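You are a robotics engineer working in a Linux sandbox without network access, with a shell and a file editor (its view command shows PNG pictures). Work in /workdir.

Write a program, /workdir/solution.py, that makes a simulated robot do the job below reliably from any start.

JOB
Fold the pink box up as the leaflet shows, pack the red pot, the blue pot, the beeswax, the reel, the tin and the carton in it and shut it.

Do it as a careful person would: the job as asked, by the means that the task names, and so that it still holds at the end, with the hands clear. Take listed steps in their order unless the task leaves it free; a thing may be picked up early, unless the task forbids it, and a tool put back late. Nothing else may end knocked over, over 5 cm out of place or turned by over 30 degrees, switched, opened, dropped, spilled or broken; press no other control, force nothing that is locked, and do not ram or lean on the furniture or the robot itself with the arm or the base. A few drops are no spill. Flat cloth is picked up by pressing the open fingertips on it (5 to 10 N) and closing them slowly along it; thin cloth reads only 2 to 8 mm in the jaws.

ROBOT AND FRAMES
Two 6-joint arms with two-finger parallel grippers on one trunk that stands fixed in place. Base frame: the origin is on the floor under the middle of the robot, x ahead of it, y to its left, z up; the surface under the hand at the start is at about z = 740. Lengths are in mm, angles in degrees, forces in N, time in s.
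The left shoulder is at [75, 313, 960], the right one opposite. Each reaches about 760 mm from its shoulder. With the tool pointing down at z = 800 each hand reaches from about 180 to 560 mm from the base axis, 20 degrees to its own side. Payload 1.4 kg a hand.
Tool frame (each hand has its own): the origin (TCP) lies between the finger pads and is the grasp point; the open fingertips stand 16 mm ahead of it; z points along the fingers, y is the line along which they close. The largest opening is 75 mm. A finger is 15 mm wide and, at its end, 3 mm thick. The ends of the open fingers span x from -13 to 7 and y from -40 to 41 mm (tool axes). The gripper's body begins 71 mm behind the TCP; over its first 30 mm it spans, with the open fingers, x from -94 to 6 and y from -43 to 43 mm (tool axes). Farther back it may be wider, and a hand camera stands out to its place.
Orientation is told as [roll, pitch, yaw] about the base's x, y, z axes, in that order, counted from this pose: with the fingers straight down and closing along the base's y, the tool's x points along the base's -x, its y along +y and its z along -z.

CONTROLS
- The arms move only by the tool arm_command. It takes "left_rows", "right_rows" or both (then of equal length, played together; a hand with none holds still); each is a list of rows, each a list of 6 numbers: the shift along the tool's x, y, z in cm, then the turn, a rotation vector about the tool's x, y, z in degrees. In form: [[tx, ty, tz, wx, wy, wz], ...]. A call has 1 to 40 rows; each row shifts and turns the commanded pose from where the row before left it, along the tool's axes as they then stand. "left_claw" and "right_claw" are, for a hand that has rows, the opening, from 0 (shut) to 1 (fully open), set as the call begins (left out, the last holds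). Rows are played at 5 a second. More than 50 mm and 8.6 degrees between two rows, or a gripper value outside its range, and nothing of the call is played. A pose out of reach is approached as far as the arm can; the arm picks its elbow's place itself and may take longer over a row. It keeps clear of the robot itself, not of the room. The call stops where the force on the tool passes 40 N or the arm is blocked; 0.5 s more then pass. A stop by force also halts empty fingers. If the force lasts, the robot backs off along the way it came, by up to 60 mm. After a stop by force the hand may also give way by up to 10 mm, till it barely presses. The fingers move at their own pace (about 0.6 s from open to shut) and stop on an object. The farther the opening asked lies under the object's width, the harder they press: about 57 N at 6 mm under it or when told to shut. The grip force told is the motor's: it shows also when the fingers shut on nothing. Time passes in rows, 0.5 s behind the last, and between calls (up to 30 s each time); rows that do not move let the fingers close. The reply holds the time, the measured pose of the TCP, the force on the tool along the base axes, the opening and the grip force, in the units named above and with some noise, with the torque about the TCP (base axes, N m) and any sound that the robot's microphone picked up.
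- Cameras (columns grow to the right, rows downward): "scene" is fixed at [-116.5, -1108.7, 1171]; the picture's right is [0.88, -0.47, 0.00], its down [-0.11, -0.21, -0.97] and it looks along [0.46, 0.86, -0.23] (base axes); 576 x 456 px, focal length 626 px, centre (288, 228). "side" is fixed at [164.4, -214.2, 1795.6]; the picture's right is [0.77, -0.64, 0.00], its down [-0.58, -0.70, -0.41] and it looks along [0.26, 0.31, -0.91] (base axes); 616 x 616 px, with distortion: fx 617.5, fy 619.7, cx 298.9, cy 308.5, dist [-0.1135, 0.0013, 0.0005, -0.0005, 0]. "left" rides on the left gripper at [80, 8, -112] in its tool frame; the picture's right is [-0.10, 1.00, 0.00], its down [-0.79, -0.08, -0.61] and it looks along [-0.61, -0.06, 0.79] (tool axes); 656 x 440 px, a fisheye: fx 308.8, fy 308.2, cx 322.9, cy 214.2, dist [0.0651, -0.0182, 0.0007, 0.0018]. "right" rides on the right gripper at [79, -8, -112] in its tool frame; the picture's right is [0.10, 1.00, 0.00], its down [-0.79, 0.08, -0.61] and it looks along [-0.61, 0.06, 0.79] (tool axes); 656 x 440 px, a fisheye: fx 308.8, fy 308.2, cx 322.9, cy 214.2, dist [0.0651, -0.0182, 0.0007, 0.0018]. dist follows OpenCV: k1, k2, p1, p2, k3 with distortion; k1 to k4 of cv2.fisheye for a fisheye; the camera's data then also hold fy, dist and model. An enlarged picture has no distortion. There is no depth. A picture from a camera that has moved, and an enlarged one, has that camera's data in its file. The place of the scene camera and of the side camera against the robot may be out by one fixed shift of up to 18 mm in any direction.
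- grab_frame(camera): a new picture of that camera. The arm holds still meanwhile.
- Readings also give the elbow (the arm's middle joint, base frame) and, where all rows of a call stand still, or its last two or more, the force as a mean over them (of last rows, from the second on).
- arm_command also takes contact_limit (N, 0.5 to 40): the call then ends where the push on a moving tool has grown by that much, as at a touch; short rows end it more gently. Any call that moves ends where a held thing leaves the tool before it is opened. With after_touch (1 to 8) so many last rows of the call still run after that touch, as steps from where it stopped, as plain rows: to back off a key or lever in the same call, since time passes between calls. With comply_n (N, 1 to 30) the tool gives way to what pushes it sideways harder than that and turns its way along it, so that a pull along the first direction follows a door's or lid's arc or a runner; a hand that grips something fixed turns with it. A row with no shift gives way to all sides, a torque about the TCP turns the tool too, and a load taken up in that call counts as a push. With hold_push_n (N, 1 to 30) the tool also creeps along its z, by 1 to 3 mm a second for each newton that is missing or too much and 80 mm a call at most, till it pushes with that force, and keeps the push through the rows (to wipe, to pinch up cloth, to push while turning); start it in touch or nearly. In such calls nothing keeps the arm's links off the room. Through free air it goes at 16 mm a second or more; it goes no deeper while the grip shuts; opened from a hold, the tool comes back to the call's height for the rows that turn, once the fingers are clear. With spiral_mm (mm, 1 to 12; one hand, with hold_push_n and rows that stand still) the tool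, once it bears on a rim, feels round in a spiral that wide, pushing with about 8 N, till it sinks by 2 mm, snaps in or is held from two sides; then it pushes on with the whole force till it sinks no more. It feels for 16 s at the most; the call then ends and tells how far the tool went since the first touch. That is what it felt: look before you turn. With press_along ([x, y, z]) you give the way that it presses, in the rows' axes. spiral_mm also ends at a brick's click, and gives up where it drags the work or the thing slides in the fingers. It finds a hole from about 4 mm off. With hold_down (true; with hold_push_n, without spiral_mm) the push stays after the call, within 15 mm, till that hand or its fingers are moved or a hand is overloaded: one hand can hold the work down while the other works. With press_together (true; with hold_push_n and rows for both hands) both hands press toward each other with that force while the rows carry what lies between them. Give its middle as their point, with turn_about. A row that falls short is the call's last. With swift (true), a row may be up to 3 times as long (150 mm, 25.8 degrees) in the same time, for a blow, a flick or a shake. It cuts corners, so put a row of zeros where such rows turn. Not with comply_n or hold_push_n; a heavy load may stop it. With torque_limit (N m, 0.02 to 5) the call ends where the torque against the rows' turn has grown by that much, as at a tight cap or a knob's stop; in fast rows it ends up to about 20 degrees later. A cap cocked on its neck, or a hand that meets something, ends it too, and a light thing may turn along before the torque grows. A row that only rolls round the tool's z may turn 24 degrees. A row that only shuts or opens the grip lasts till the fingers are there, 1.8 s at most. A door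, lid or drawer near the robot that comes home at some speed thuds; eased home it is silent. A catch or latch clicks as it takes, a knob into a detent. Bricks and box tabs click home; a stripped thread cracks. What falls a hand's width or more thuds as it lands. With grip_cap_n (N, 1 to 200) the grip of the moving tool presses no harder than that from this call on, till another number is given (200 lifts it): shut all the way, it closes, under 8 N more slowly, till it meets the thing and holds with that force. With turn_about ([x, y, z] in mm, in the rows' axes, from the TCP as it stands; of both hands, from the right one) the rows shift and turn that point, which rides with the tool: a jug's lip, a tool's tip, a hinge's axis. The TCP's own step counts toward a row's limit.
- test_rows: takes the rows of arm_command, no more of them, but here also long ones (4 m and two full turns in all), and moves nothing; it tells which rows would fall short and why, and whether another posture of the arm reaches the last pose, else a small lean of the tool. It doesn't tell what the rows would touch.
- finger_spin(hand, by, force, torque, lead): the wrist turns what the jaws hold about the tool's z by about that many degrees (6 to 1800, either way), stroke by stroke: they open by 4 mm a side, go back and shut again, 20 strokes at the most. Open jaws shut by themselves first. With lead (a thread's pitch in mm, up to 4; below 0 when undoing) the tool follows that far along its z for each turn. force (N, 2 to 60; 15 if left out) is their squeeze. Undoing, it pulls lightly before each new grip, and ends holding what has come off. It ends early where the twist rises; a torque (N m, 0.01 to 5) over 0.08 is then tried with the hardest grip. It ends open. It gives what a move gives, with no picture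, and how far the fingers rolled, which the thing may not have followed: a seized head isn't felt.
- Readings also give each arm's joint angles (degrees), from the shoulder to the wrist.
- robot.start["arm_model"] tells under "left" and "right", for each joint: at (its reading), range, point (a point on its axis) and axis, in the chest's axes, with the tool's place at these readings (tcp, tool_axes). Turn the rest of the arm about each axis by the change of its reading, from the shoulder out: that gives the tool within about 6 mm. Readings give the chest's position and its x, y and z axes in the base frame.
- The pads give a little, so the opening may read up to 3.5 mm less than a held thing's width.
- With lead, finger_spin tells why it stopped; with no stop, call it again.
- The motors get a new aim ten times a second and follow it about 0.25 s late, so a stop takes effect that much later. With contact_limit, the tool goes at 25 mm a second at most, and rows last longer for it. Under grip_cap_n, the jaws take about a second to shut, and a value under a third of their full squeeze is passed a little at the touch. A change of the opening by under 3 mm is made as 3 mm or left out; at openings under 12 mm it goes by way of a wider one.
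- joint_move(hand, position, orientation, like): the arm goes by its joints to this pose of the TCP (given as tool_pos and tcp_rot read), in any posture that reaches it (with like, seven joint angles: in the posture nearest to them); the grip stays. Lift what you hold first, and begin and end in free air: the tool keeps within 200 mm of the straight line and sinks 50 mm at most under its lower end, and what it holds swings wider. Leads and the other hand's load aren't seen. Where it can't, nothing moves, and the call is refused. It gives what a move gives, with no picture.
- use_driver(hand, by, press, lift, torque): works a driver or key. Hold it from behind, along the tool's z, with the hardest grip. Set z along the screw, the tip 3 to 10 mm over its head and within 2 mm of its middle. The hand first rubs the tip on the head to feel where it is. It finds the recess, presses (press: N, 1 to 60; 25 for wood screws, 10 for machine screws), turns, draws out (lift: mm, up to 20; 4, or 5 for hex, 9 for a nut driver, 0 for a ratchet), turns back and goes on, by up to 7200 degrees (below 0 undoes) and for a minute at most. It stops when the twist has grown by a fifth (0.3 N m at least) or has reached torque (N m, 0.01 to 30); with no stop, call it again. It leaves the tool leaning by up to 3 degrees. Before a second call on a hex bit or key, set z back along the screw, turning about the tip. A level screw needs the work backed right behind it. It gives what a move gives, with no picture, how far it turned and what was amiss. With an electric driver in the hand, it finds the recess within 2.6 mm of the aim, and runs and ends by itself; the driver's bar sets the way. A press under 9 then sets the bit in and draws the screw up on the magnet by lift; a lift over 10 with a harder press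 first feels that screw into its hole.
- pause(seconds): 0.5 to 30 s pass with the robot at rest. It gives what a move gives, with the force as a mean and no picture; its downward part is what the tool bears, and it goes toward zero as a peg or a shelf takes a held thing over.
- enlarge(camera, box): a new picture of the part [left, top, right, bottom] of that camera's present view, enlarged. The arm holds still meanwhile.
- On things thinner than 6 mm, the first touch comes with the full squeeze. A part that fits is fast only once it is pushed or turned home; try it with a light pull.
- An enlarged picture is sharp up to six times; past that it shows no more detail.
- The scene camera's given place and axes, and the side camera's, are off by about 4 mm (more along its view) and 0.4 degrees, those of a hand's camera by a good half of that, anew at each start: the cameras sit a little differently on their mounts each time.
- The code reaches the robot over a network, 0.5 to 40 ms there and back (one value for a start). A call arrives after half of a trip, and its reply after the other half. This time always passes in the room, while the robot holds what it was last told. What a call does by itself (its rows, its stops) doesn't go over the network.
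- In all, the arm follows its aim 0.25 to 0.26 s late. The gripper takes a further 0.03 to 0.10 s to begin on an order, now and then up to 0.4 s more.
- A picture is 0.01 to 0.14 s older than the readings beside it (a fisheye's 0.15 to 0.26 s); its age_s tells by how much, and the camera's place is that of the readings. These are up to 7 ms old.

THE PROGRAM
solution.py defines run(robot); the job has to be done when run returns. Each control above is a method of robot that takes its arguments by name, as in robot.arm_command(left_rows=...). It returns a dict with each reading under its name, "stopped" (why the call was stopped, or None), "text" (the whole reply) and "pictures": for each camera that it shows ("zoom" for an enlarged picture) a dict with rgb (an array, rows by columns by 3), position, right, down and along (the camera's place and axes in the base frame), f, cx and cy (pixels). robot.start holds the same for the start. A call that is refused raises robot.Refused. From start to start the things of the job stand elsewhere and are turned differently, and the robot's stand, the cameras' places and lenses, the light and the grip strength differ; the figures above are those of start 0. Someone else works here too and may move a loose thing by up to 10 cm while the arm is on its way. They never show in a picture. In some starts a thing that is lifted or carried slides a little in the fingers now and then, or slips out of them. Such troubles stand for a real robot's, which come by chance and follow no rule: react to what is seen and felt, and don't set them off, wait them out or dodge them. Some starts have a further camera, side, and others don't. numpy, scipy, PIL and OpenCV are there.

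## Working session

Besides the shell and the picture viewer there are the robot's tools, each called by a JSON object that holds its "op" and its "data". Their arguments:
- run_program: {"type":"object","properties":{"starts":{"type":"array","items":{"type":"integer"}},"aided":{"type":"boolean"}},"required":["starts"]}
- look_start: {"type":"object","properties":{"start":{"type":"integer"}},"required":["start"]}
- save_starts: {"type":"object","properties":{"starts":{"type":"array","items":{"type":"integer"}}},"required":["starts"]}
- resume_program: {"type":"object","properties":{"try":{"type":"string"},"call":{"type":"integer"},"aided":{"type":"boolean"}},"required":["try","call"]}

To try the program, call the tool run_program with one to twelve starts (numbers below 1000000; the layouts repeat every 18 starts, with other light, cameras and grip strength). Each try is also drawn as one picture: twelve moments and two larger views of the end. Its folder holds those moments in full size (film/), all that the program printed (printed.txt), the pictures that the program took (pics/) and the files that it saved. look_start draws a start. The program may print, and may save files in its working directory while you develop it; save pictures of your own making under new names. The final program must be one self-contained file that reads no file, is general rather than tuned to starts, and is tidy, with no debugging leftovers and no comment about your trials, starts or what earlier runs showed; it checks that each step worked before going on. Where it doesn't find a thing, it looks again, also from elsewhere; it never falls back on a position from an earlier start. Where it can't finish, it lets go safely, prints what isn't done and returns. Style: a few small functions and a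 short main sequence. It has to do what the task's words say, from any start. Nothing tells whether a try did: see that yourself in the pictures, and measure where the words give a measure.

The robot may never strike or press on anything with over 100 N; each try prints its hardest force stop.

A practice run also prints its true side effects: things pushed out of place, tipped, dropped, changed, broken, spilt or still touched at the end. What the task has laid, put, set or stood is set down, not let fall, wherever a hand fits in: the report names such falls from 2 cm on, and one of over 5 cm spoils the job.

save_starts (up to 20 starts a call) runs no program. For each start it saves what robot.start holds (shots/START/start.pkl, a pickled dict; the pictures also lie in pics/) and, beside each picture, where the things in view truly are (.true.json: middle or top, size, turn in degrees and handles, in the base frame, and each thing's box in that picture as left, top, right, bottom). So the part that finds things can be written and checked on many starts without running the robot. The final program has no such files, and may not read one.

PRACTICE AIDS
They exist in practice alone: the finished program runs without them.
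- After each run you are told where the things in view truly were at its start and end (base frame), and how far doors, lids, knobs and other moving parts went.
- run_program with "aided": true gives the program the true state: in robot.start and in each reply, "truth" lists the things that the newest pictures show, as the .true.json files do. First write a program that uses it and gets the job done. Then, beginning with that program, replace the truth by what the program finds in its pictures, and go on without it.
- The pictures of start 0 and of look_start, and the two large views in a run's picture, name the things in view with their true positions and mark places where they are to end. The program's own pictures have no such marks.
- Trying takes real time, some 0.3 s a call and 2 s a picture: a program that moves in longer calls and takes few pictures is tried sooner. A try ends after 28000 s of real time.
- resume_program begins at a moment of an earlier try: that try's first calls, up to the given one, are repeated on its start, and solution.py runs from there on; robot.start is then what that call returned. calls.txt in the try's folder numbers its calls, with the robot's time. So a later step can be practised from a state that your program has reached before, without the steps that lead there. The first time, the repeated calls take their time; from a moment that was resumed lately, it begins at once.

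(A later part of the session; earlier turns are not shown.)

```bash
cd /workdir && cat mk.sh && wc -l dev/*.py && cat dev/a_base.py dev/b_arm.py
```

```text
#!/bin/bash
cd /workdir/dev; cat a_base.py b_arm.py c_box.py d_dev.py "$@" > ../solution.py; python3 -m py_compile ../solution.py
  101 dev/a_base.py
  195 dev/b_arm.py
   79 dev/base.py
   31 dev/bot0.py
  152 dev/c_box.py
   37 dev/cal1.py
   34 dev/cam.py
  115 dev/d_dev.py
   42 dev/dry.py
   23 dev/e1.py
   24 dev/e2.py
   39 dev/e3.py
   60 dev/e4.py
   31 dev/e5.py
   81 dev/e6.py
    9 dev/e7.py
  296 dev/f_sk.py
  298 dev/f_sk_old.py
   70 dev/fit0.py
   43 dev/off.py
 1760 total
import numpy as np
import cv2
from scipy.optimize import least_squares
from scipy.spatial.transform import Rotation as Rot

HANDS = ('left', 'right')
DOWN = np.diag([-1.0, 1.0, -1.0])
TABLE = 740.0
TIP = 16.0
U, V, UP = np.eye(3)


class Failed(Exception):
    pass


def rotv(v):
    return cv2.Rodrigues(np.radians(np.asarray(v, float)))[0]


def vec(R):
    return np.degrees(Rot.from_matrix(R).as_rotvec())


def unit(v):
    return np.asarray(v, float) / np.linalg.norm(v)


def pose(p, R=np.eye(3)):
    T = np.eye(4)
    T[:3, :3], T[:3, 3] = R, p
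    return T


def inv(T):
    return pose(-T[:3, :3].T @ T[:3, 3], T[:3, :3].T)


def apply(T, X):
    return np.asarray(X, float) @ T[:3, :3].T + T[:3, 3]


def about(point, v):
    R = rotv(v)
    return pose(point - R @ point, R)


def flat_pose(x, y, yaw):
    return pose([x, y, TABLE], rotv([0, 0, yaw]))


def rpy(r, p, y):
    return Rot.from_euler('xyz', [r, p, y], degrees=True).as_matrix() @ DOWN


def blend(A, B, t):
    return pose(A[:3, 3] + t * (B[:3, 3] - A[:3, 3]), A[:3, :3] @ rotv(t * vec(A[:3, :3].T @ B[:3, :3])))


def gap(A, B):
    return np.linalg.norm(A[:3, 3] - B[:3, 3]), np.linalg.norm(vec(A[:3, :3].T @ B[:3, :3]))


def read_pose(r, h):
    return pose(r[h + '_tool_pos'], rpy(*r[h + '_tcp_rot']))


def cam_pose(pic):
    return pose(pic['position'], Rot.from_matrix(np.array([pic['right'], pic['down'], pic['along']]).T).as_matrix())


def project(pic, c):
    """Pixels of points given in the camera's frame."""
    x, y, z = c[..., 0], c[..., 1], c[..., 2]
    k = pic.get('dist')
    if pic.get('model') == 'fisheye':
        r = np.hypot(x, y) + 1e-9
        t = np.arctan2(r, z)
        s = t * (1 + t**2 * (k[0] + t**2 * (k[1] + t**2 * (k[2] + t**2 * k[3])))) / r
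    else:
        s = 1 / np.maximum(z, 1.0)
        if k is not None:
            r2 = np.minimum((x * x + y * y) * s * s, 1.5)
            s = s * (1 + r2 * (k[0] + r2 * k[1]))
    return np.stack([pic['f'] * x * s + pic['cx'], pic.get('fy', pic['f']) * y * s + pic['cy']], -1)


def tool_at(tip, line, up, camera):
    """The tool's pose from the place between its fingertips, its closing line, the way up its fingers and its camera's side."""
    z = -unit(up)
    y = unit(line - z * np.dot(line, z))
    y = y * np.sign(np.cross(y, z) @ camera)
    return pose(np.asarray(tip) - TIP * z, np.array([np.cross(y, z), y, z]).T)


def sin(a):
    return np.sin(np.radians(a))


def cos(a):
    return np.cos(np.radians(a))


REAL = [0, 1, 3, 4, 5, 6]
LAG = np.array([0.15, 0.85, 0.55, 0.4, 0.42, 0.4])
STIFF = np.array([70, 70, 70, 11, 11, 10.0])
NO_PUSH = np.zeros(6)


class Arm:
    """One arm: its chain of joints, its calibration and the command it follows."""

    def __init__(self, start, name):
        m, chest = start['arm_model'][name], np.array(start['chest position'])
        self.name = name
        self.q0 = np.array(m['at'])[REAL]
        self.lo, self.hi = np.array(m['range'])[REAL].T
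        self.points = np.array(m['point'])[REAL] + chest
        self.axes = np.array([unit(a) for a in np.array(m['axis'])[REAL]])
        self.T0 = pose(np.array(m['tcp']) + chest, Rot.from_matrix(np.array(m['tool_axes']).T).as_matrix())
        self.offset = np.zeros(6)
        self.mount = inv(read_pose(start, name)) @ cam_pose(start['pictures'][name])
        self.read(start)
        self.resync()
        self.adrift = True

    def chain(self, q):
        T, pts, axs = np.eye(4), np.empty((6, 3)), np.empty((6, 3))
        for i, d in enumerate(q - self.q0):
            pts[i], axs[i] = apply(T, self.points[i]), T[:3, :3] @ self.axes[i]
            T = T @ about(self.points[i], self.axes[i] * d)
        return T @ self.T0, pts, axs

    def solve(self, T, q, margin=0.0):
        q = np.array(q, float)
        for _ in range(30):
            F, pts, axs = self.chain(q)
            e = np.r_[T[:3, 3] - F[:3, 3], 200 * cv2.Rodrigues(T[:3, :3] @ F[:3, :3].T)[0].ravel()]
            if np.linalg.norm(e) < 0.05:
                break
            J = np.vstack([np.cross(axs, F[:3, 3] - pts).T, 200 * axs.T])
            d = np.degrees(J.T @ np.linalg.solve(J @ J.T + 20 * np.eye(6), e))
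            q = np.clip(q + d / max(1, np.abs(d).max() / 25), self.lo + margin, self.hi - margin)
        return q, np.linalg.norm(e)

    def sag(self, q):
        T, pts, axs = self.chain(q)
        lever = np.cross(apply(T, [-35, 0, -100]) - pts, [0, 0, -1])
        return (lever * axs).sum(1) * np.array([0, 0, 0, 0.005, 0.004, 0])

    def true(self, q):
        return self.chain(q + self.offset + self.sag(q))[0]

    def joints(self, T, seed, margin=3.0):
        q, err = self.solve(T, seed + self.offset, margin)
        return q - self.offset - self.sag(q), err

    def read(self, r):
        self.q = self.solve(read_pose(r, self.name), np.array(r[self.name + '_joint angles'])[REAL], -5)[0]
        self.force = np.array(r.get(self.name + '_mean force', r[self.name + '_wrist_force']))
        self.opening = r[self.name + '_opening']

    def resync(self):
        self.aim, self.lead, self.push = self.q.copy(), np.zeros(6), NO_PUSH

    def give(self, q):
        """Degrees that the joints give per newton at the fingertips."""
        T, pts, axs = self.chain(q)
        return np.degrees(np.hstack([np.cross(axs, apply(T, [0, 0, TIP]) - pts), axs]) / 1000 / STIFF[:, None])

    def command(self, aim, lead, push):
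        return self.chain(aim + lead + self.give(aim) @ push)[0]

    def bearable(self, q, push):
        """The push, lessened so that the command stays near enough to the tool not to count as blocked."""
        far = gap(self.command(q, 0, push), self.chain(q)[0])[0] if push.any() else 0
        return push * min(1, 86 / (far + 1e-6))

    @property
    def load(self):
        """The force that the fingertips exert, from how far the joints are held back."""
        G, w = self.give(self.q), 1 / (LAG + 0.2)
        return np.linalg.lstsq(G[:, :3] * w[:, None], (self.aim + G @ self.push - self.q) * w, rcond=None)[0]

    @property
    def now(self):
        return self.true(self.q)

    @property
    def goal(self):
        return self.true(self.aim)

    def rows(self, path):
        """Rows that lead through the joint path, ahead of it by the joints' friction."""
        rows, states, aim, lead = [], [], self.aim, self.lead
        last = self.command(aim, lead, self.push)
        for q, push in path:
            lead = np.clip(lead + 3 * (q - aim), -LAG, LAG)
            aim, T = q, self.command(q, lead, push)
            D, last = inv(last) @ T, T
            rows.append([float(x) for x in np.r_[D[:3, 3] / 10, vec(D[:3, :3])]])
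            states.append((aim, lead, push))
        return rows, states


class Bot:
    def __init__(self, robot):
        self.robot, self.reply, self.held = robot, robot.start, None
        self.arms = {h: Arm(robot.start, h) for h in HANDS}

    def take(self, reply):
        self.reply = reply
        for a in self.arms.values():
            a.read(reply)

    def plan(self, ways, step, turn):
        paths = {h: [(self.arms[h].aim, self.arms[h].push)] for h in ways}
        for i in range(max(map(len, ways.values()))):
            legs, n = {}, 1
            for h, way in ways.items():
                w, (q, push) = way[min(i, len(way) - 1)], paths[h][-1]
                B, end = w if isinstance(w, tuple) else (w, NO_PUSH)
                legs[h] = self.arms[h].true(q), B, push, np.r_[end, NO_PUSH][:6]
                d, a = gap(*legs[h][:2])
                n = max(n, int(np.ceil(max(d / step, a / turn, np.linalg.norm(end[:3] - push[:3]) / 1.5) - 0.05)))
            for h, (A, B, push, end) in legs.items():
                for t in np.arange(1, n + 1) / n:
                    q, err = self.arms[h].joints(blend(A, B, t), paths[h][-1][0])
                    paths[h].append((q, self.arms[h].bearable(q, push + t * (end - push))))
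                if err > 3:
                    raise Failed(f'the {h} hand does not reach {B[:3, 3].round()} ({err:.0f}, {q.round()})')
        return {h: p[1:] for h, p in paths.items()}

    def split(self, paths):
        """The joint paths, with more steps where one would be too long for a row."""
        starts = {h: [(self.arms[h].aim, self.arms[h].push)] + p for h, p in paths.items()}
        poses = [[self.arms[h].command(q, 0, push) for q, push in p] for h, p in starts.items()]
        parts = np.ceil(np.max([[max(d / 36, a / 6.2, 0.1) for d, a in map(gap, p, p[1:])] for p in poses], 0)).astype(int)
        return {h: [(a[0] + (b[0] - a[0]) * t, a[1] + (b[1] - a[1]) * t) for a, b, n in zip(p, p[1:], parts) for t in np.arange(1, n + 1) / n]
                for h, p in starts.items()}

    def play(self, paths, hold=0, **options):
        paths = self.split(paths)
        made = {h: self.arms[h].rows(p + p[-1:] * hold) for h, p in paths.items()}
        total = len(next(iter(made.values()))[0])
        for i in range(0, total, 40):
            r = self.robot.arm_command(**{h + '_rows': m[0][i:i + 40] for h, m in made.items()}, **options)
            self.take(r)
            short = [k for k in r if 'out of reach' in k]
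            for h, m in made.items():
                arm = self.arms[h]
                arm.aim, arm.lead, arm.push = m[1][min(i + 40, total) - 1]
            for h, arm in self.arms.items():
                if r['stopped'] or any(k.startswith(h) for k in short):
                    arm.resync()
                    arm.adrift = True
            if r['stopped'] or short:
                print('   stop:', r['stopped'], [(k, r[k]) for k in short])
                return False
        return True

    def go(self, step=36, turn=6, **kw):
        ways = {h: kw.pop(h) for h in HANDS if h in kw}
        ways = {h: w if isinstance(w, list) else [w] for h, w in ways.items()}
        return self.play(self.plan(ways, step, turn), **kw)

    def swing(self, **kw):
        """Through free air, by the joints."""
        ends = {}
        for h in HANDS:
            if h in kw:
                arm, T = self.arms[h], kw.pop(h)
                q, err = arm.joints(T, arm.aim)
                if err > 3:
                    raise Failed(f'the {h} hand does not reach {T[:3, 3].round()} ({err:.0f}, {q.round()})')
                ends[h] = q
        n = 1
        while True:
            paths = {h: list(np.linspace(self.arms[h].aim, q, n + 1)) for h, q in ends.items()}
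            poses = [[self.arms[h].chain(q)[0] for q in p] for h, p in paths.items()]
            worst = max(max(d / 36, a / 6) for p in poses for d, a in map(gap, p, p[1:]))
            if worst <= 1:
                return self.play({h: [(q, NO_PUSH) for q in p[1:]] for h, p in paths.items()}, **kw)
            n = max(n + 1, int(n * worst))

    def anchor(self, h):
        """In free air, make the robot's own command the one that is known here."""
        arm = self.arms[h]
        if arm.adrift:
            T = arm.chain(arm.aim)[0]
            turn = Rot.from_matrix(T[:3, :3] @ DOWN).as_euler('xyz', degrees=True)
            self.take(self.robot.joint_move(hand=h, position=T[:3, 3].tolist(), orientation=turn.tolist()))
            arm.lead, arm.push, arm.adrift = np.zeros(6), NO_PUSH, False

    def picture(self, h):
        return self.robot.grab_frame(camera=h)['pictures'][h]
```

```bash
cd /workdir && cat dev/c_box.py dev/d_dev.py
```

```text
CARD = 3.0


def mirrored(half):
    return half + [(-u, v) for u, v in half[::-1]]


def blank():
    """The blank's panels: parent, a point on the crease, its axis, the outline and the outline's creased sides."""
    panels = {
        'base': (None, (0, 0), (1, 0), mirrored([(76.5, 81.5), (76.5, -81.5)]), {0, 1, 2, 3}),
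        'front': ('base', (0, -81.5), (-1, 0), mirrored([(78, -81.5), (78, -129.5)]), {1, 3}),
        'top': ('front', (0, -129.5), (-1, 0), mirrored([(73.4, -129.5), (73.4, -135.5)]), {1, 3}),
        'inner': ('top', (0, -135.5), (-1, 0), mirrored([(73.2, -135.5), (71, -182.7), (57.5, -182.7), (57.5, -185.7), (26, -185.7), (26, -182.7)]), {11}),
        'back': ('base', (0, 81.5), (1, 0), mirrored([(76.5, 129.5), (76.5, 81.5)]), {1, 3}),
        'lid': ('back', (0, 129.5), (1, 0), mirrored([(72.2, 283), (72.2, 129.5)]), {0, 1, 2, 3}),
        'flap': ('lid', (0, 283), (1, 0), mirrored([(55.7, 322.6), (67.5, 283)]), {1}),
    }
    for s, n in ((1, '+'), (-1, '-')):
        for name, parent, point, axis, outline, creased in (
                ('side', 'base', (76.5, 0), (0, -s), [(76.5, 78.7), (124.3, 78.7), (124.3, -78.5), (76.5, -78.5)], {0, 2, 3}),
                ('fear', 'side' + n, (0, -78.5), (-1, 0), [(79.7, -78.5), (122.7, -78.5), (122.7, -118.7), (112.8, -138), (79.7, -138)], {0}),
                ('bear', 'side' + n, (0, 78.7), (1, 0), [(79.7, 78.7), (122.7, 78.7), (122.7, 113.6), (112.6, 134), (79.7, 134)], {0}),
                ('wing', 'lid', (72.2, 0), (0, -s), [(72.2, 276), (112.2, 261), (112.2, 180.4), (106.4, 168), (98, 155), (89.6, 144), (83, 139), (72.2, 136.7)], {7})):
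            panels[name + n] = (parent, (s * point[0], point[1]), axis, [(s * u, v) for u, v in outline], creased)
    return panels


PANELS = blank()
NAMES = list(PANELS)
SLOTS = [[(s * 23.8, -72.9), (s * 60.3, -72.9), (s * 60.3, -77.5), (s * 23.8, -77.5)] for s in (1, -1)]


def panel_poses(angles):
    out = {'base': np.eye(4)}
    for n, (parent, point, axis, _, _) in PANELS.items():
        if parent:
            out[n] = out[parent] @ about(np.array([*point, CARD / 2]), np.array([*axis, 0]) * angles.get(n, 0.0))
    return out


def cut_edges(spacing=4.0):
    """Points on the cut edges of the flat blank, with outward normals and their panel's number."""
    out = []
    shapes = [(i, p[3], p[4], 1) for i, p in enumerate(PANELS.values())] + [(0, s, (), -1) for s in SLOTS]
    for i, outline, creased, sign in shapes:
        P = np.array(outline, float)
        sign *= np.sign(cv2.contourArea(P.astype(np.float32), True))
        for j, (a, b) in enumerate(zip(P, np.roll(P, -1, 0))):
            length = np.linalg.norm(b - a)
            if j not in creased and length > 4:
                t, k = (b - a) / length, max(1, int((length - 2) / spacing))
                out += [[*(a + t * (1 + (m + 0.5) / k * (length - 2))), sign * t[1], -sign * t[0], i] for m in range(k)]
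    out = np.array(out)
    zero = np.zeros((len(out), 1))
    return np.hstack([out[:, :2], zero]), np.hstack([out[:, 2:4], zero]), out[:, 4].astype(int)


EDGE_P, EDGE_N, EDGE_PANEL = cut_edges()


def inside(outline, P):
    A = np.array(outline, float)
    B = np.roll(A, -1, 0)
    x, y = P[:, :1], P[:, 1:2]
    cross = ((A[:, 1] > y) != (B[:, 1] > y)) & (x < A[:, 0] + (y - A[:, 1]) * (B[:, 0] - A[:, 0]) / (B[:, 1] - A[:, 1] + 1e-9))
    return cross.sum(1) % 2 == 1


class View:
    """A picture made ready for finding the border of pink card."""

    def __init__(self, pic):
        self.pic = pic
        f = pic['rgb'].astype(np.float32)
        self.pink = np.dstack([f[..., 0] + f[..., 2] - 2 * f[..., 1], f.mean(2)])
        dark = (cv2.GaussianBlur(f, (0, 0), 1.5).max(2) < 75).astype(np.uint8)
        self.dark = cv2.dilate(cv2.morphologyEx(dark, cv2.MORPH_OPEN, np.ones((9, 9), np.uint8)), np.ones((9, 9), np.uint8))

    def border(self, q, n, reach):
        s = np.arange(-reach - 3, reach + 3.01, 0.5)
        g = (q[:, None] + n[:, None] * s[None, :, None] - 0.5).astype(np.float32)
        m, light = cv2.remap(self.pink, g[..., 0], g[..., 1], cv2.INTER_LINEAR).transpose(2, 0, 1)
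        d = np.zeros_like(m)
        d[:, 2:-2] = m[:, :-4] + m[:, 1:-3] - m[:, 3:-1] - m[:, 4:]
        score = d * (np.roll(m / (light + 8), 5, 1) > 0.2) * np.exp(-0.5 * (s / reach) ** 2)
        i, k = np.arange(len(q)), score[:, 6:-6].argmax(1) + 6
        w = np.maximum(np.stack([d[i, k + j] for j in range(-3, 4)], 1) - 0.3 * d[i, k][:, None], 0)
        found = q + n * (s[k] + 0.5 * (w @ np.arange(-3, 4)) / (w.sum(1) + 1e-6))[:, None]
        ok = (score[i, k] > 0.45 * np.maximum(m[i, k - 5], 15)) & self.free(found)
        return found, ok

    def free(self, q):
        H, W = self.dark.shape
        ok = (q[:, 0] > 4) & (q[:, 0] < W - 4) & (q[:, 1] > 4) & (q[:, 1] < H - 4)
        ok[ok] = self.dark[q[ok, 1].astype(int), q[ok, 0].astype(int)] == 0
        return ok

    def match(self, C, angles, reach):
        """Edge points of the model (C: the camera in the box's frame) paired with pixels."""
        poses = panel_poses(angles)
        T = np.array([poses[n] for n in NAMES])
        eye = np.array([apply(inv(t), C[:3, 3]) for t in T])
        P = EDGE_P + np.outer(eye[EDGE_PANEL, 2] > CARD / 2, [0, 0, CARD])
        X, N = place(T, P, EDGE_PANEL), np.einsum('nij,nj->ni', T[EDGE_PANEL, :3, :3], EDGE_N)
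        sight = eye[EDGE_PANEL] - P
        seen = np.abs(sight[:, 2]) > 0.1 * np.linalg.norm(sight, axis=1)
        for i, n in enumerate(NAMES):
            L = apply(inv(T[i]), X)
            t = (CARD / 2 - L[:, 2]) / (eye[i, 2] - L[:, 2])
            seen &= ~((t > 0) & (t < 1) & (EDGE_PANEL != i) & inside(PANELS[n][3], L + t[:, None] * (eye[i] - L)))
        K = inv(C)
        q = project(self.pic, apply(K, X))
        seen &= self.free(q) & (apply(K, X)[:, 2] > 10)
        k = np.flatnonzero(seen)
        if not len(k):
            return P[k], k, q[k], q[k], k
        t = project(self.pic, apply(K, X[k] + np.cross(N[k], T[EDGE_PANEL[k], :3, 2]))) - q[k]
        n = t[:, ::-1] * [-1, 1] / np.linalg.norm(t, axis=1)[:, None]
        n *= np.sign(((project(self.pic, apply(K, X[k] + N[k])) - q[k]) * n).sum(1))[:, None]
        found, ok = self.border(q[k], n, reach)
        return P[k][ok], EDGE_PANEL[k][ok], found[ok], n[ok], EDGE_PANEL[k]

    def misfit(self, C, T, matched):
        P, panel, found, n, _ = matched
        return ((project(self.pic, apply(inv(C), place(T, P, panel))) - found) * n).sum(1)


def place(T, P, panel):
    return np.einsum('nij,nj->ni', T[panel, :3, :3], P) + T[panel, :3, 3]


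def stack(angles):
    poses = panel_poses(angles)
    return np.array([poses[n] for n in NAMES])


def nudge(x):
    return pose(x[:3], rotv(x[3:6]))


def fit_flat(view, C):
    """The camera's pose against the flat blank, from a rough one."""
    T = stack({})
    for reach in (40, 30, 20, 12, 8, 5, 3, 3):
        m = view.match(C, {}, reach)
        s = least_squares(lambda x: np.r_[view.misfit(C @ nudge(x), T, m), x / [6, 6, 6, 4, 4, 4] * reach / 8],
                          np.zeros(6), loss='cauchy', f_scale=max(0.5, reach / 6), max_nfev=12)
        C = C @ nudge(s.x)
    return C, m, s.fun[:-6]


import pickle, sys
np.set_printoptions(suppress=True, precision=1, linewidth=170)
LOG = open('log.txt', 'w', buffering=1)
SHORT = {'left side': 'side-', 'right side': 'side+', 'left front ear': 'fear-', 'right front ear': 'fear+', 'left back ear': 'bear-', 'right back ear': 'bear+',
         'left lid wing': 'wing-', 'right lid wing': 'wing+', 'front wall': 'front', 'wall top': 'top', 'inner wall': 'inner', 'back wall': 'back', 'lid': 'lid', 'lid flap': 'flap'}


def print(*a):
    LOG.write(' '.join(str(x) for x in a) + '\n')


def truth(r):
    t = {x['name']: x for x in r.get('truth', [])}
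    b = t.get('pink box')
    return (b and (*b['centre'], b['yaw'], b['tilt'])), {SHORT[k[9:]]: v['now'] for k, v in t.items() if k[9:] in SHORT}


def true_box(r):
    b = truth(r)[0]
    return flat_pose(b[0], b[1], b[3])


def tip_pose(p, yaw, lean=(0, 0), at=(0, 0, TIP)):
    """lean: where the fingers point, as degrees toward +x and +y."""
    R = rotv([lean[1], -lean[0], 0]) @ rpy(0, 0, yaw)
    return pose(np.asarray(p, float) - R @ at, R)


def rnd(x):
    return '(' + ','.join(f'{v:.0f}' for v in x) + ')'


def report(bot, tag, B, hands=HANDS):
    s = f'{tag}'
    for h in hands:
        a = bot.arms[h]
        n, g = apply(inv(B) @ a.now, [0, 0, TIP]), apply(inv(B) @ a.goal, [0, 0, TIP])
        s += f' {h[0]} {rnd(n)} d{rnd(n - g)} e{rnd(B[:3, :3].T @ vec(a.now[:3, :3] @ a.goal[:3, :3].T) * 10)} F{rnd(-B[:3, :3].T @ a.force)} o{a.opening:.0f}'
    b, ang = truth(bot.reply)
    old = getattr(bot, 'angles', {})
    print(s, '|', b and [round(b[i]) for i in (0, 1, 2, 3)], ' '.join(f'{k}={v:.1f}' for k, v in sorted(ang.items()) if abs(v - old.get(k, 0)) > 1.5 or k in getattr(bot, 'watch', ())), *heard(bot))


def heard(bot):
    return [l for l in bot.reply['text'].splitlines() if 'sound' in l or 'hear' in l or 'click' in l]


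def full(bot):
    a = truth(snap(bot, bot.box, 'scene', 45, (-65, -60, 35)))[1]
    a.update(truth(snap(bot, bot.box, 'side', 45, (65, -60, 35)))[1])
    print('      ', ' '.join(f'{k}={v:.1f}' for k, v in sorted(a.items()) if abs(v) > .5))


def snap(bot, B, cam='side', w=170, at=(0, 0, 20)):
    p = bot.robot.start['pictures'].get(cam) or bot.cams[cam]
    c = apply(inv(cam_pose(p)) @ B, at)
    q, r = project(p, c), w / c[2] * p['f']
    H, W = p['rgb'].shape[:2]
    return bot.robot.enlarge(camera=cam, box=[int(max(0, q[0] - r)), int(max(0, q[1] - r)), int(min(W, q[0] + r)), int(min(H, q[1] + r))])


def quick_cal(bot):
    B = true_box(bot.robot.start)
    c = B[:2, 3]
    bot.swing(left=pose([260, 400, 960], DOWN), right=pose([260, -400, 960], DOWN), left_claw=0, right_claw=0)
    shots = {h: [] for h in HANDS}
    bot.anchor('left'); bot.anchor('right')
    for yaw, lean, p in ((30, (0, 0), (300, 130, 880)), (100, (0, -20), (290, 110, 810)), (0, (20, 0), (420, 130, 800)), (70, (15, -15), (430, 110, 860)), (50, (25, 15), (350, 170, 810))):
        bot.swing(**{h: tip_pose([p[0], s * p[1] + c[1] * .5, p[2]], -s * yaw, (lean[0], s * lean[1])) for h, s in zip(HANDS, (1, -1))}, hold=1)
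        for h in HANDS:
            arm = bot.arms[h]
            v = View(bot.picture(h))
            C, m, r = fit_flat(v, inv(B) @ arm.now @ arm.mount)
            shots[h].append((arm.q, C))
    for h in HANDS:
        arm, mount = bot.arms[h], bot.arms[h].mount

        def f(x):
            arm.offset, arm.mount = x[:6], mount @ nudge(x[6:])
            D = [inv(arm.true(q) @ arm.mount) @ B @ C for q, C in shots[h]]
            return np.r_[np.ravel([np.r_[d[:3, 3], 4 * vec(d[:3, :3])] for d in D]), x[:6] / 2, x[6:9] / 2, x[9:] / .25]
        s = least_squares(f, np.zeros(12))
        print(h, s.x, np.sqrt((f(s.x)[:-12] ** 2).mean()).round(2))
    return B


class Counted:
    def __init__(self, robot, n=0, start=None):
        self.r, self.n, self.start = robot, n, start or robot.start

    def __getattr__(self, k):
        def call(**kw):
            self.n += 1
            return getattr(self.r, k)(**kw)
        return call


def checkpoint(bot, name):
    bot.take(bot.robot.pause(seconds=0.5))
    keep = {k: v for k, v in bot.__dict__.items() if k not in ('robot', 'arms') and not hasattr(v, '__dict__')}
    pickle.dump((bot.robot.n, bot.robot.start, {h: a.__dict__ for h, a in bot.arms.items()}, keep), open(f'ck_{name}.pkl', 'wb'))
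    print('CHECKPOINT', name, bot.robot.n)


def resume(robot, run, name):
    import glob
    n, start, arms, keep = pickle.load(open(glob.glob(f'/workdir/runs/{run}*/ck_{name}.pkl')[0], 'rb'))
    bot = Bot(Counted(robot, n, start))
    bot.__dict__.update(keep)
    for h in HANDS:
        bot.arms[h].__dict__.update(arms[h])
    bot.take(robot.start)
    return bot
```

```bash
cd /workdir && cat dev/f_sk.py dev/e7.py dev/dry.py
```

```text
HOME = (380.0, -40.0)


def turned(a, b, angle):
    return a * cos(angle) + b * sin(angle)


def named(kind, s):
    return kind + '+-'[s < 0]


def look(bot):
    if not hasattr(bot, 'angles'):
        bot.angles = dict.fromkeys(NAMES, 0.0)
    for cam in ('left', 'right', 'scene', 'side'):
        r = bot.robot.grab_frame(camera=cam)
        b, a = truth(r)
        bot.angles.update(a)
        if b:
            bot.box = true_box(r)
    print('   look', f"t={bot.reply['time_s']:.0f}", b, ' '.join(f'{k}={v:.0f}' for k, v in bot.angles.items() if abs(v) > .5))


def finger(bot, tip, line, up, camera, half=0.0, force=(0, 0, 0)):
    """A waypoint in the box's frame: the fingertip `half` along the closing line lies at tip and exerts force."""
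    R = bot.box[:3, :3]
    F = R @ np.asarray(force, float)
    return bot.box @ tool_at(tip - line * half, line, up, camera), np.r_[F, np.cross(R @ line * half, F)]


def move(bot, h, way, opening=None, **options):
    if opening is not None:
        options[h + '_claw'] = float(np.clip(opening / 75, 0, 1))
    ok = bot.go(**{h: way}, **options)
    if not ok and bot.held and bot.held[0] != h:
        bot.go(**{bot.held[0]: (bot.arms[bot.held[0]].now, bot.held[1][1])})
    return ok


def track(bot, h, way, tag='', most=5):
    """Follow waypoints against a resistance that is only roughly known, making up for the arm's lag as it shows."""
    arm, more = bot.arms[h], np.zeros(6)
    for T, push in way:
        move(bot, h, (T, push + more), step=8)
        report(bot, f'  {tag} {rnd(bot.box[:3, :3].T @ (push + more)[:3])}', bot.box, [h])
        more[:3] += 0.7 * (arm.load - (push + more)[:3])
        more *= min(1, most / (np.linalg.norm(more) + 1e-6))


def reach(bot, h, way, opening=None, **options):
    if opening is not None:
        options[h + '_claw'] = float(np.clip(opening / 75, 0, 1))
    ok = bot.swing(**{h: way[0]}, **options)
    bot.anchor(h)
    return ok


def own(bot, h):
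    """The box's axis that points to this hand's side."""
    return V if h == bot.back else -V


def near(bot):
    return -U * np.sign(bot.box[0, 0])


def hold(bot, h, v, lean=30, press=20, u=0):
    up = turned(UP, own(bot, h), lean)
    at = lambda z, f=0: finger(bot, np.array([u, v, z]), V, up, near(bot), 0, -f * UP)
    reach(bot, h, at(100), 0)
    move(bot, h, [at(15), at(3), at(3, press)], step=20, hold=1)
    report(bot, 'hold', bot.box, [h])
    bot.held = h, at(3, press)


def let_go(bot, h, height=100):
    arm, bot.held = bot.arms[h], None
    T = pose([0, 0, 3]) @ arm.now
    move(bot, h, [T, pose([0, 0, height]) @ T], step=25)


def park(bot, h):
    s = 1 if h == 'left' else -1
    reach(bot, h, (pose([300, 340 * s, 900], DOWN),))


def drag(bot, press=9):
    look(bot)
    goal = flat_pose(HOME[0], HOME[1] * (1 if bot.back == 'left' else -1), 0 if bot.back == 'left' else 180)
    start = bot.box
    spots = {bot.front: -40 * near(bot) + [0, -108, 3], bot.back: -40 * near(bot) + [0, 240, 3]}
    ups = {h: unit(np.r_[-0.25 * unit((apply(start, p) - bot.arms[h].points[0])[:2]), 1]) for h, p in spots.items()}
    def at(h, B, z=0, f=0, pull=np.zeros(3)):
        return tool_at(apply(B, spots[h] + z * UP), V, ups[h], -U), -f * UP + pull
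    bot.swing(**{h: at(h, start, 60)[0] for h in HANDS}, left_claw=0, right_claw=0)
    ways = {}
    for h in HANDS:
        pull = 0.37 * press * unit(apply(goal, spots[h]) - apply(start, spots[h]))
        ways[h] = [at(h, start, 10), at(h, start), at(h, start, 0, press), at(h, start, 0, press, pull)]
        ways[h] += [at(h, blend(start, goal, t), 0, press, pull) for t in (0.25, 0.5, 0.75, 1)] + [at(h, goal, 0, press)]
    bot.go(**ways, step=12)
    report(bot, 'dragged', goal)
    bot.go(**{h: [pose([0, 0, 3]) @ bot.arms[h].now, pose([0, 0, 80]) @ bot.arms[h].now] for h in HANDS})
    report(bot, 'off', goal)


class Crease:
    """A crease of a panel that lies on the table, in the box's frame."""

    def __init__(self, names, h, point, out, width, camera, roll=40, tilt=0):
        self.names, self.h, self.out, self.width, self.camera, self.roll, self.tilt = names, h, out, width, camera, roll, tilt
        self.point = np.array([*point, 0.0])

    def angle(self, bot):
        return sum(bot.angles[n] for n in self.names)


def pry(bot, c, press=20):
    """One finger stands inside the crease, the other presses the panel's edge and lifts it."""
    arm, angle = bot.arms[c.h], c.angle(bot)
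    inside = 7 + angle / 4
    span = inside + c.width * cos(angle)

    def at(w, roll, f=press, lift=0, share=0):
        line, tilt = turned(c.out, UP, roll), c.tilt * max(0, roll - 20) / 28
        foot = c.point - inside * c.out + (CARD + lift + 4 * sin(tilt)) * UP
        return finger(bot, foot + share * w * line, line, turned(turned(UP, -c.out, roll), c.camera, tilt), c.camera, (share - 0.5) * w, -f * UP)

    wide = min(75, span + 10)
    reach(bot, c.h, at(wide, 8, 0, 70), wide, grip_cap_n=200)
    move(bot, c.h, [at(wide, 0, 0, 45), at(wide, -3.5, 0, 8), at(wide, -3.5, 4, 0, 0.3), at(wide, -3.5, press, 0, 0.3)], step=20)
    move(bot, c.h, at(span - 2, -3.5, press, 0, 0.3), 0, hold=4, grip_cap_n=14)
    report(bot, 'pry', bot.box, [c.h])
    for roll in np.arange(1, 4) * c.roll / 3:
        move(bot, c.h, at(arm.opening - 1, roll), turn=2.5)
        report(bot, f'rolled {roll:.0f}', bot.box, [c.h])
        if arm.opening < c.width / 2:
            break
    move(bot, c.h, at(arm.opening, roll / 3, 10), turn=5)
    move(bot, c.h, at(0.5 * (arm.opening + wide), roll / 3, 8), wide, grip_cap_n=200)
    move(bot, c.h, [at(wide, roll / 6, 3), at(wide, 0, 0, 10), at(wide, 2, 0, 45), at(wide, 8, 0, 70)])


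def sweep(bot, c, peak, press):
    """Bring a panel that stands off the table up and over with one finger, and press its crease."""
    angle, r = c.angle(bot), c.width - 9

    def at(x, z, f=(0, 0)):
        return finger(bot, c.point + x * c.out + z * UP, c.out, turned(UP, c.camera, 10), c.camera, 37.5, f[0] * c.out + f[1] * UP)

    def on(t, f):
        if t < 90:
            return at(c.width * cos(t) + 1.5 * sin(t), max(3, c.width * sin(t) - 9), (-f, 0))
        return at(r * cos(t) + 1.5 * sin(t), 1.5 + r * sin(t) - 1.5 * cos(t), (-f * sin(t), f * cos(t)))

    x = c.width * cos(angle) + 13
    reach(bot, c.h, at(x, 75), 75, grip_cap_n=200)
    move(bot, c.h, [at(x, max(3, c.width * sin(angle) - 12)), on(angle, 0)], step=15)
    report(bot, 'at', bot.box, [c.h])
    track(bot, c.h, [on(t, min(1.5 + t / 38, (t - angle) / 8)) for t in (35, 55, 75, 95, 112, 126, 138) if t > angle + 5], 'sweep')
    move(bot, c.h, (on(peak, 0)[0], at(0, 0, (-0.15 * press, -press))[1]), hold=1)
    report(bot, f'f={press}', bot.box, [c.h])
    move(bot, c.h, [on(peak - 10, 3), on(125, 1), on(105, 0), at(6, c.width), at(12, 80)], step=15)


def crease(bot, c, goal, peak, press):
    for _ in range(6):
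        look(bot)
        angle = c.angle(bot)
        if angle > goal:
            return
        if angle < 12:
            pry(bot, c)
        else:
            sweep(bot, c, peak, press)
            peak, press = peak + 4, press + 4


def creases(bot):
    f, b = bot.front, bot.back
    sides = [Crease([named('side', s)], f, (76.5 * s, -45), s * U, 48, -V, 42, 22 * (s < 0)) for s in (1, -1)]
    wings = [Crease([named('wing', s)], b, (72.2 * s, 222), s * U, 40, V, 44, 12 * (s < 0)) for s in (1, -1)]
    flap = Crease(['flap'], b, (0, 283), V, 39.6, near(bot), 46)
    inner = Crease(['top', 'inner'], f, (0, -129.5), -V, 53.2, near(bot), 28)
    return sides, wings, flap, inner


def fold_sides(bot):
    hold(bot, bot.back, 62, u=-15)
    for c in creases(bot)[0]:
        crease(bot, c, 88, 152, 19)
    let_go(bot, bot.back)


def on_panel(bot, name, spot, up, camera, lift=0, **angles):
    """The tool's pose with the fingers on both faces of a panel, given on the flat blank."""
    T = panel_poses({**bot.angles, **angles})[name]
    R = T[:3, :3]
    return bot.box @ tool_at(apply(T, [*spot, CARD / 2]) + lift * R @ up, R[:, 2], R @ up, R @ camera)


def reaches(bot, h, T, margin=6):
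    arm = bot.arms[h]
    out = T[:2, 3] - arm.points[0][:2]
    seed = np.array([np.degrees(np.arctan2(out[1], out[0])), 45, 85, 50, 90, 0])
    return arm.joints(T, seed, margin)[1] < 1


def turn_in(bot, h, name, spot, up, camera, peak):
    """Take a panel by its faces and turn it about its crease, which lies along the fingers."""
    at = lambda angle, lift=0: on_panel(bot, name, spot, up, camera, lift, **{name: angle})
    angle, rest = bot.angles[name], 0.6 * (peak - 10)
    first = next((t for t in angle + np.arange(0, 45, 5) if reaches(bot, h, at(t)) and reaches(bot, h, at(t, 45))), angle)
    askew = lambda lift: pose(at(angle, lift)[:3, 3], at(first)[:3, :3])
    reach(bot, h, (askew(45),), 30, grip_cap_n=200)
    move(bot, h, [askew(0), at(first)], step=15)
    move(bot, h, at(first), 0, hold=3)
    report(bot, f'pinched {first:.0f}', bot.box, [h])
    for a, b in ((first, 90), (90, peak), (peak, rest)):
        move(bot, h, [at(t) for t in np.linspace(a, b, int(abs(b - a) / 6) + 2)[1:]], hold=1)
        report(bot, f'turned {b:.0f}', bot.box, [h])
    move(bot, h, at(rest), 24, hold=1)
    move(bot, h, at(rest, 45), step=15)


def fold_ears(bot):
    for kind, h, other, d in (('fear', bot.front, bot.back, -1), ('bear', bot.back, bot.front, 1)):
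        park(bot, h)
        hold(bot, other, -d * 112)
        for s in (1, -1):
            look(bot)
            far = s * U @ near(bot) < 0
            turn_in(bot, h, named(kind, s), (s * 107, d * 120), s * U, d * V * (1 if far else -1), 155)
        park(bot, h)
        let_go(bot, other)
    look(bot)


def raise_front(bot, h, camera):
    """Slide the lower finger under the front and stand the front wall up."""
    def at(x, z, f=(0, 0), lean=50):
        return finger(bot, np.array([0, -81.5 - x, z]), turned(V, UP, lean), turned(UP, -V, lean), camera, -37.5, [0, f[0], f[1]])
    reach(bot, h, at(116, 60, lean=45), 75, grip_cap_n=200)
    move(bot, h, [at(114, 6), at(112, 1, (0, -5)), at(101, 1, (2, -5)), at(90, 1, (2, -4))], step=10, hold=1)
    report(bot, 'edge', bot.box, [h])
    for w in (at(84, 25, (1, 1)), at(60, 35, (1, 1)), at(32, 37, (1.5, 1.5), 45), at(10, 40, (3, 1), 45)):
        move(bot, h, w, step=8)
        report(bot, 'front', bot.box, [h])
    move(bot, h, [at(35, 45, lean=45), at(125, 60, lean=45)], step=12)
    report(bot, 'front rest', bot.box, [h])


def roll_front(bot, h, camera):
    """With one finger behind the front wall, press the inner wall down and squeeze its tabs into the slots."""
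    def at(a, b, f=(0, 0)):
        A, B = (np.array([0, -81.5 + p[0], p[1]]) for p in (a, b))
        line = unit(A - B)
        return finger(bot, (A + B) / 2, line, np.cross(U, line), camera, 0, [0, *f]), np.linalg.norm(A - B)
    def on(front, total, r=35):
        T = panel_poses({'front': front, 'top': total / 2, 'inner': total / 2})['inner']
        return apply(T, [0, -135.5 - r, 0])[1:] + [81.5, 0]
    front, total = bot.angles['front'], bot.angles['top'] + bot.angles['inner']
    pair = lambda a, f=(0, 0): at(a, a - [39, 39], f)
    first = on(front, total)
    reach(bot, h, pair(first + [-45, 20])[0], 55, grip_cap_n=200)
    move(bot, h, [pair(first - [30, 0])[0], pair(first)[0]], step=15)
    report(bot, 'touch', bot.box, [h])
    for a, f in ((on(65, total + 8), (0.5, 0)), (on(83, total + 18), (1.5, -0.5)), (on(83, 45), (1, -2)), (on(80, 70), (0, -4))):
        move(bot, h, pair(a, f)[0], step=8)
        report(bot, 'up', bot.box, [h])
    for a, t, f in ((80, 90, (-1, -7)), (80, 105, (-2, -10)), (80, 120, (-2, -15)), (80, 135, (-2, -20)), (84, 150, (-1, -23))):
        way, w = at(on(a, t, 37), (-1.5 - 20 * cos(a), 20), f)
        move(bot, h, way, w, turn=4, hold=1)
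        report(bot, f'roll {t} w={w:.0f}', bot.box, [h])
    for w in (20, 9):
        move(bot, h, at((w - 1.5, 12), (-1.5, 12), (0, -16))[0], w if w > 10 else 0, hold=4)
        report(bot, f'squeeze {w}', bot.box, [h])


def fold_front(bot):
    park(bot, bot.front)
    hold(bot, bot.back, 20, 20)
    pry(bot, creases(bot)[3], 16)
    look(bot)
    raise_front(bot, bot.front, near(bot))
    look(bot)
    checkpoint(bot, 'raised')
    if bot.angles['front'] < 35:
        return
    roll_front(bot, bot.front, near(bot))
    park(bot, bot.front)
    let_go(bot, bot.back)
    look(bot)
    snap(bot, bot.box, 'side', 110)
def run(robot):
    bot = resume(robot, '020', 'home')
    bot.front, bot.back = 'right', 'left'
    look(bot)
    fold_sides(bot)
    checkpoint(bot, 'sides')
    if min(bot.angles['side+'], bot.angles['side-']) > 85:
        fold_ears(bot)
        checkpoint(bot, 'ears')
"""Dry run helpers: exec after solution.py's source; kinematics only."""
import pickle, builtins, os, re
os.chdir('/tmp')
exec(open('/workdir/solution.py').read())
_o=open('/workdir/dev/off.py').read(); exec(_o[_o.index('def start'):])
print=builtins.print
def report(*a): pass
def look(bot): pass
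class Dry(Bot):
    def __init__(s,n=7,box=(380,-40,0),**angles):
        class R: start=globals()['start'](n)
        Bot.__init__(s,R)
        s.box,s.angles=flat_pose(*box),dict(dict.fromkeys(NAMES,0.0),**angles)
        s.front,s.back='right','left'
        s.reset()
    def reset(s): s.worst=dict(margin=99,plate=999,hands=999,off=0,rows=0)
    def play(s,paths,hold=0,**o):
        paths=s.split(paths)
        for h,p in paths.items():
            a=s.arms[h]
            if h+'_claw' in o: a.opening=max(o[h+'_claw']*75, 45 if o.get('grip_cap_n',200)<15 else 0)
            rows=a.rows(p)[0]
            big=max(max(np.linalg.norm(r[:3])/5,np.linalg.norm(r[3:])/8.6) for r in rows)
            if big>1: print('ROW TOO LONG',big)
        for i in range(len(p)):
            for h,p in paths.items():
                a=s.arms[h]; a.aim,a.push=p[i]; a.q=a.aim.copy()
                q=a.q+a.offset; qc=q+a.give(q)@a.push
                w=s.worst
                w['margin']=min(w['margin'],np.minimum(qc-a.lo,a.hi-qc).min())
                w['plate']=min(w['plate'],plate_gap(body(a,q,a.opening)),plate_gap(body(a,qc,a.opening)))
                w['off']=max(w['off'],gap(a.chain(qc)[0],a.chain(q)[0])[0])
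            L,R=[body(a,a.q,a.opening) for a in s.arms.values()]
            w['hands']=min(w['hands'],(np.linalg.norm(L[:,None,:3]-R[None,:,:3],axis=2)-L[:,None,3]-R[None,:,3]).min())
            w['rows']+=1
        return True
    def anchor(s,h): pass
    def test(s,tag,f,*a,**k):
        s.reset()
        try: f(s,*a,**k)
        except Failed as e: print('  FAILED',e)
        print(tag,{k:round(v) for k,v in s.worst.items()})
```

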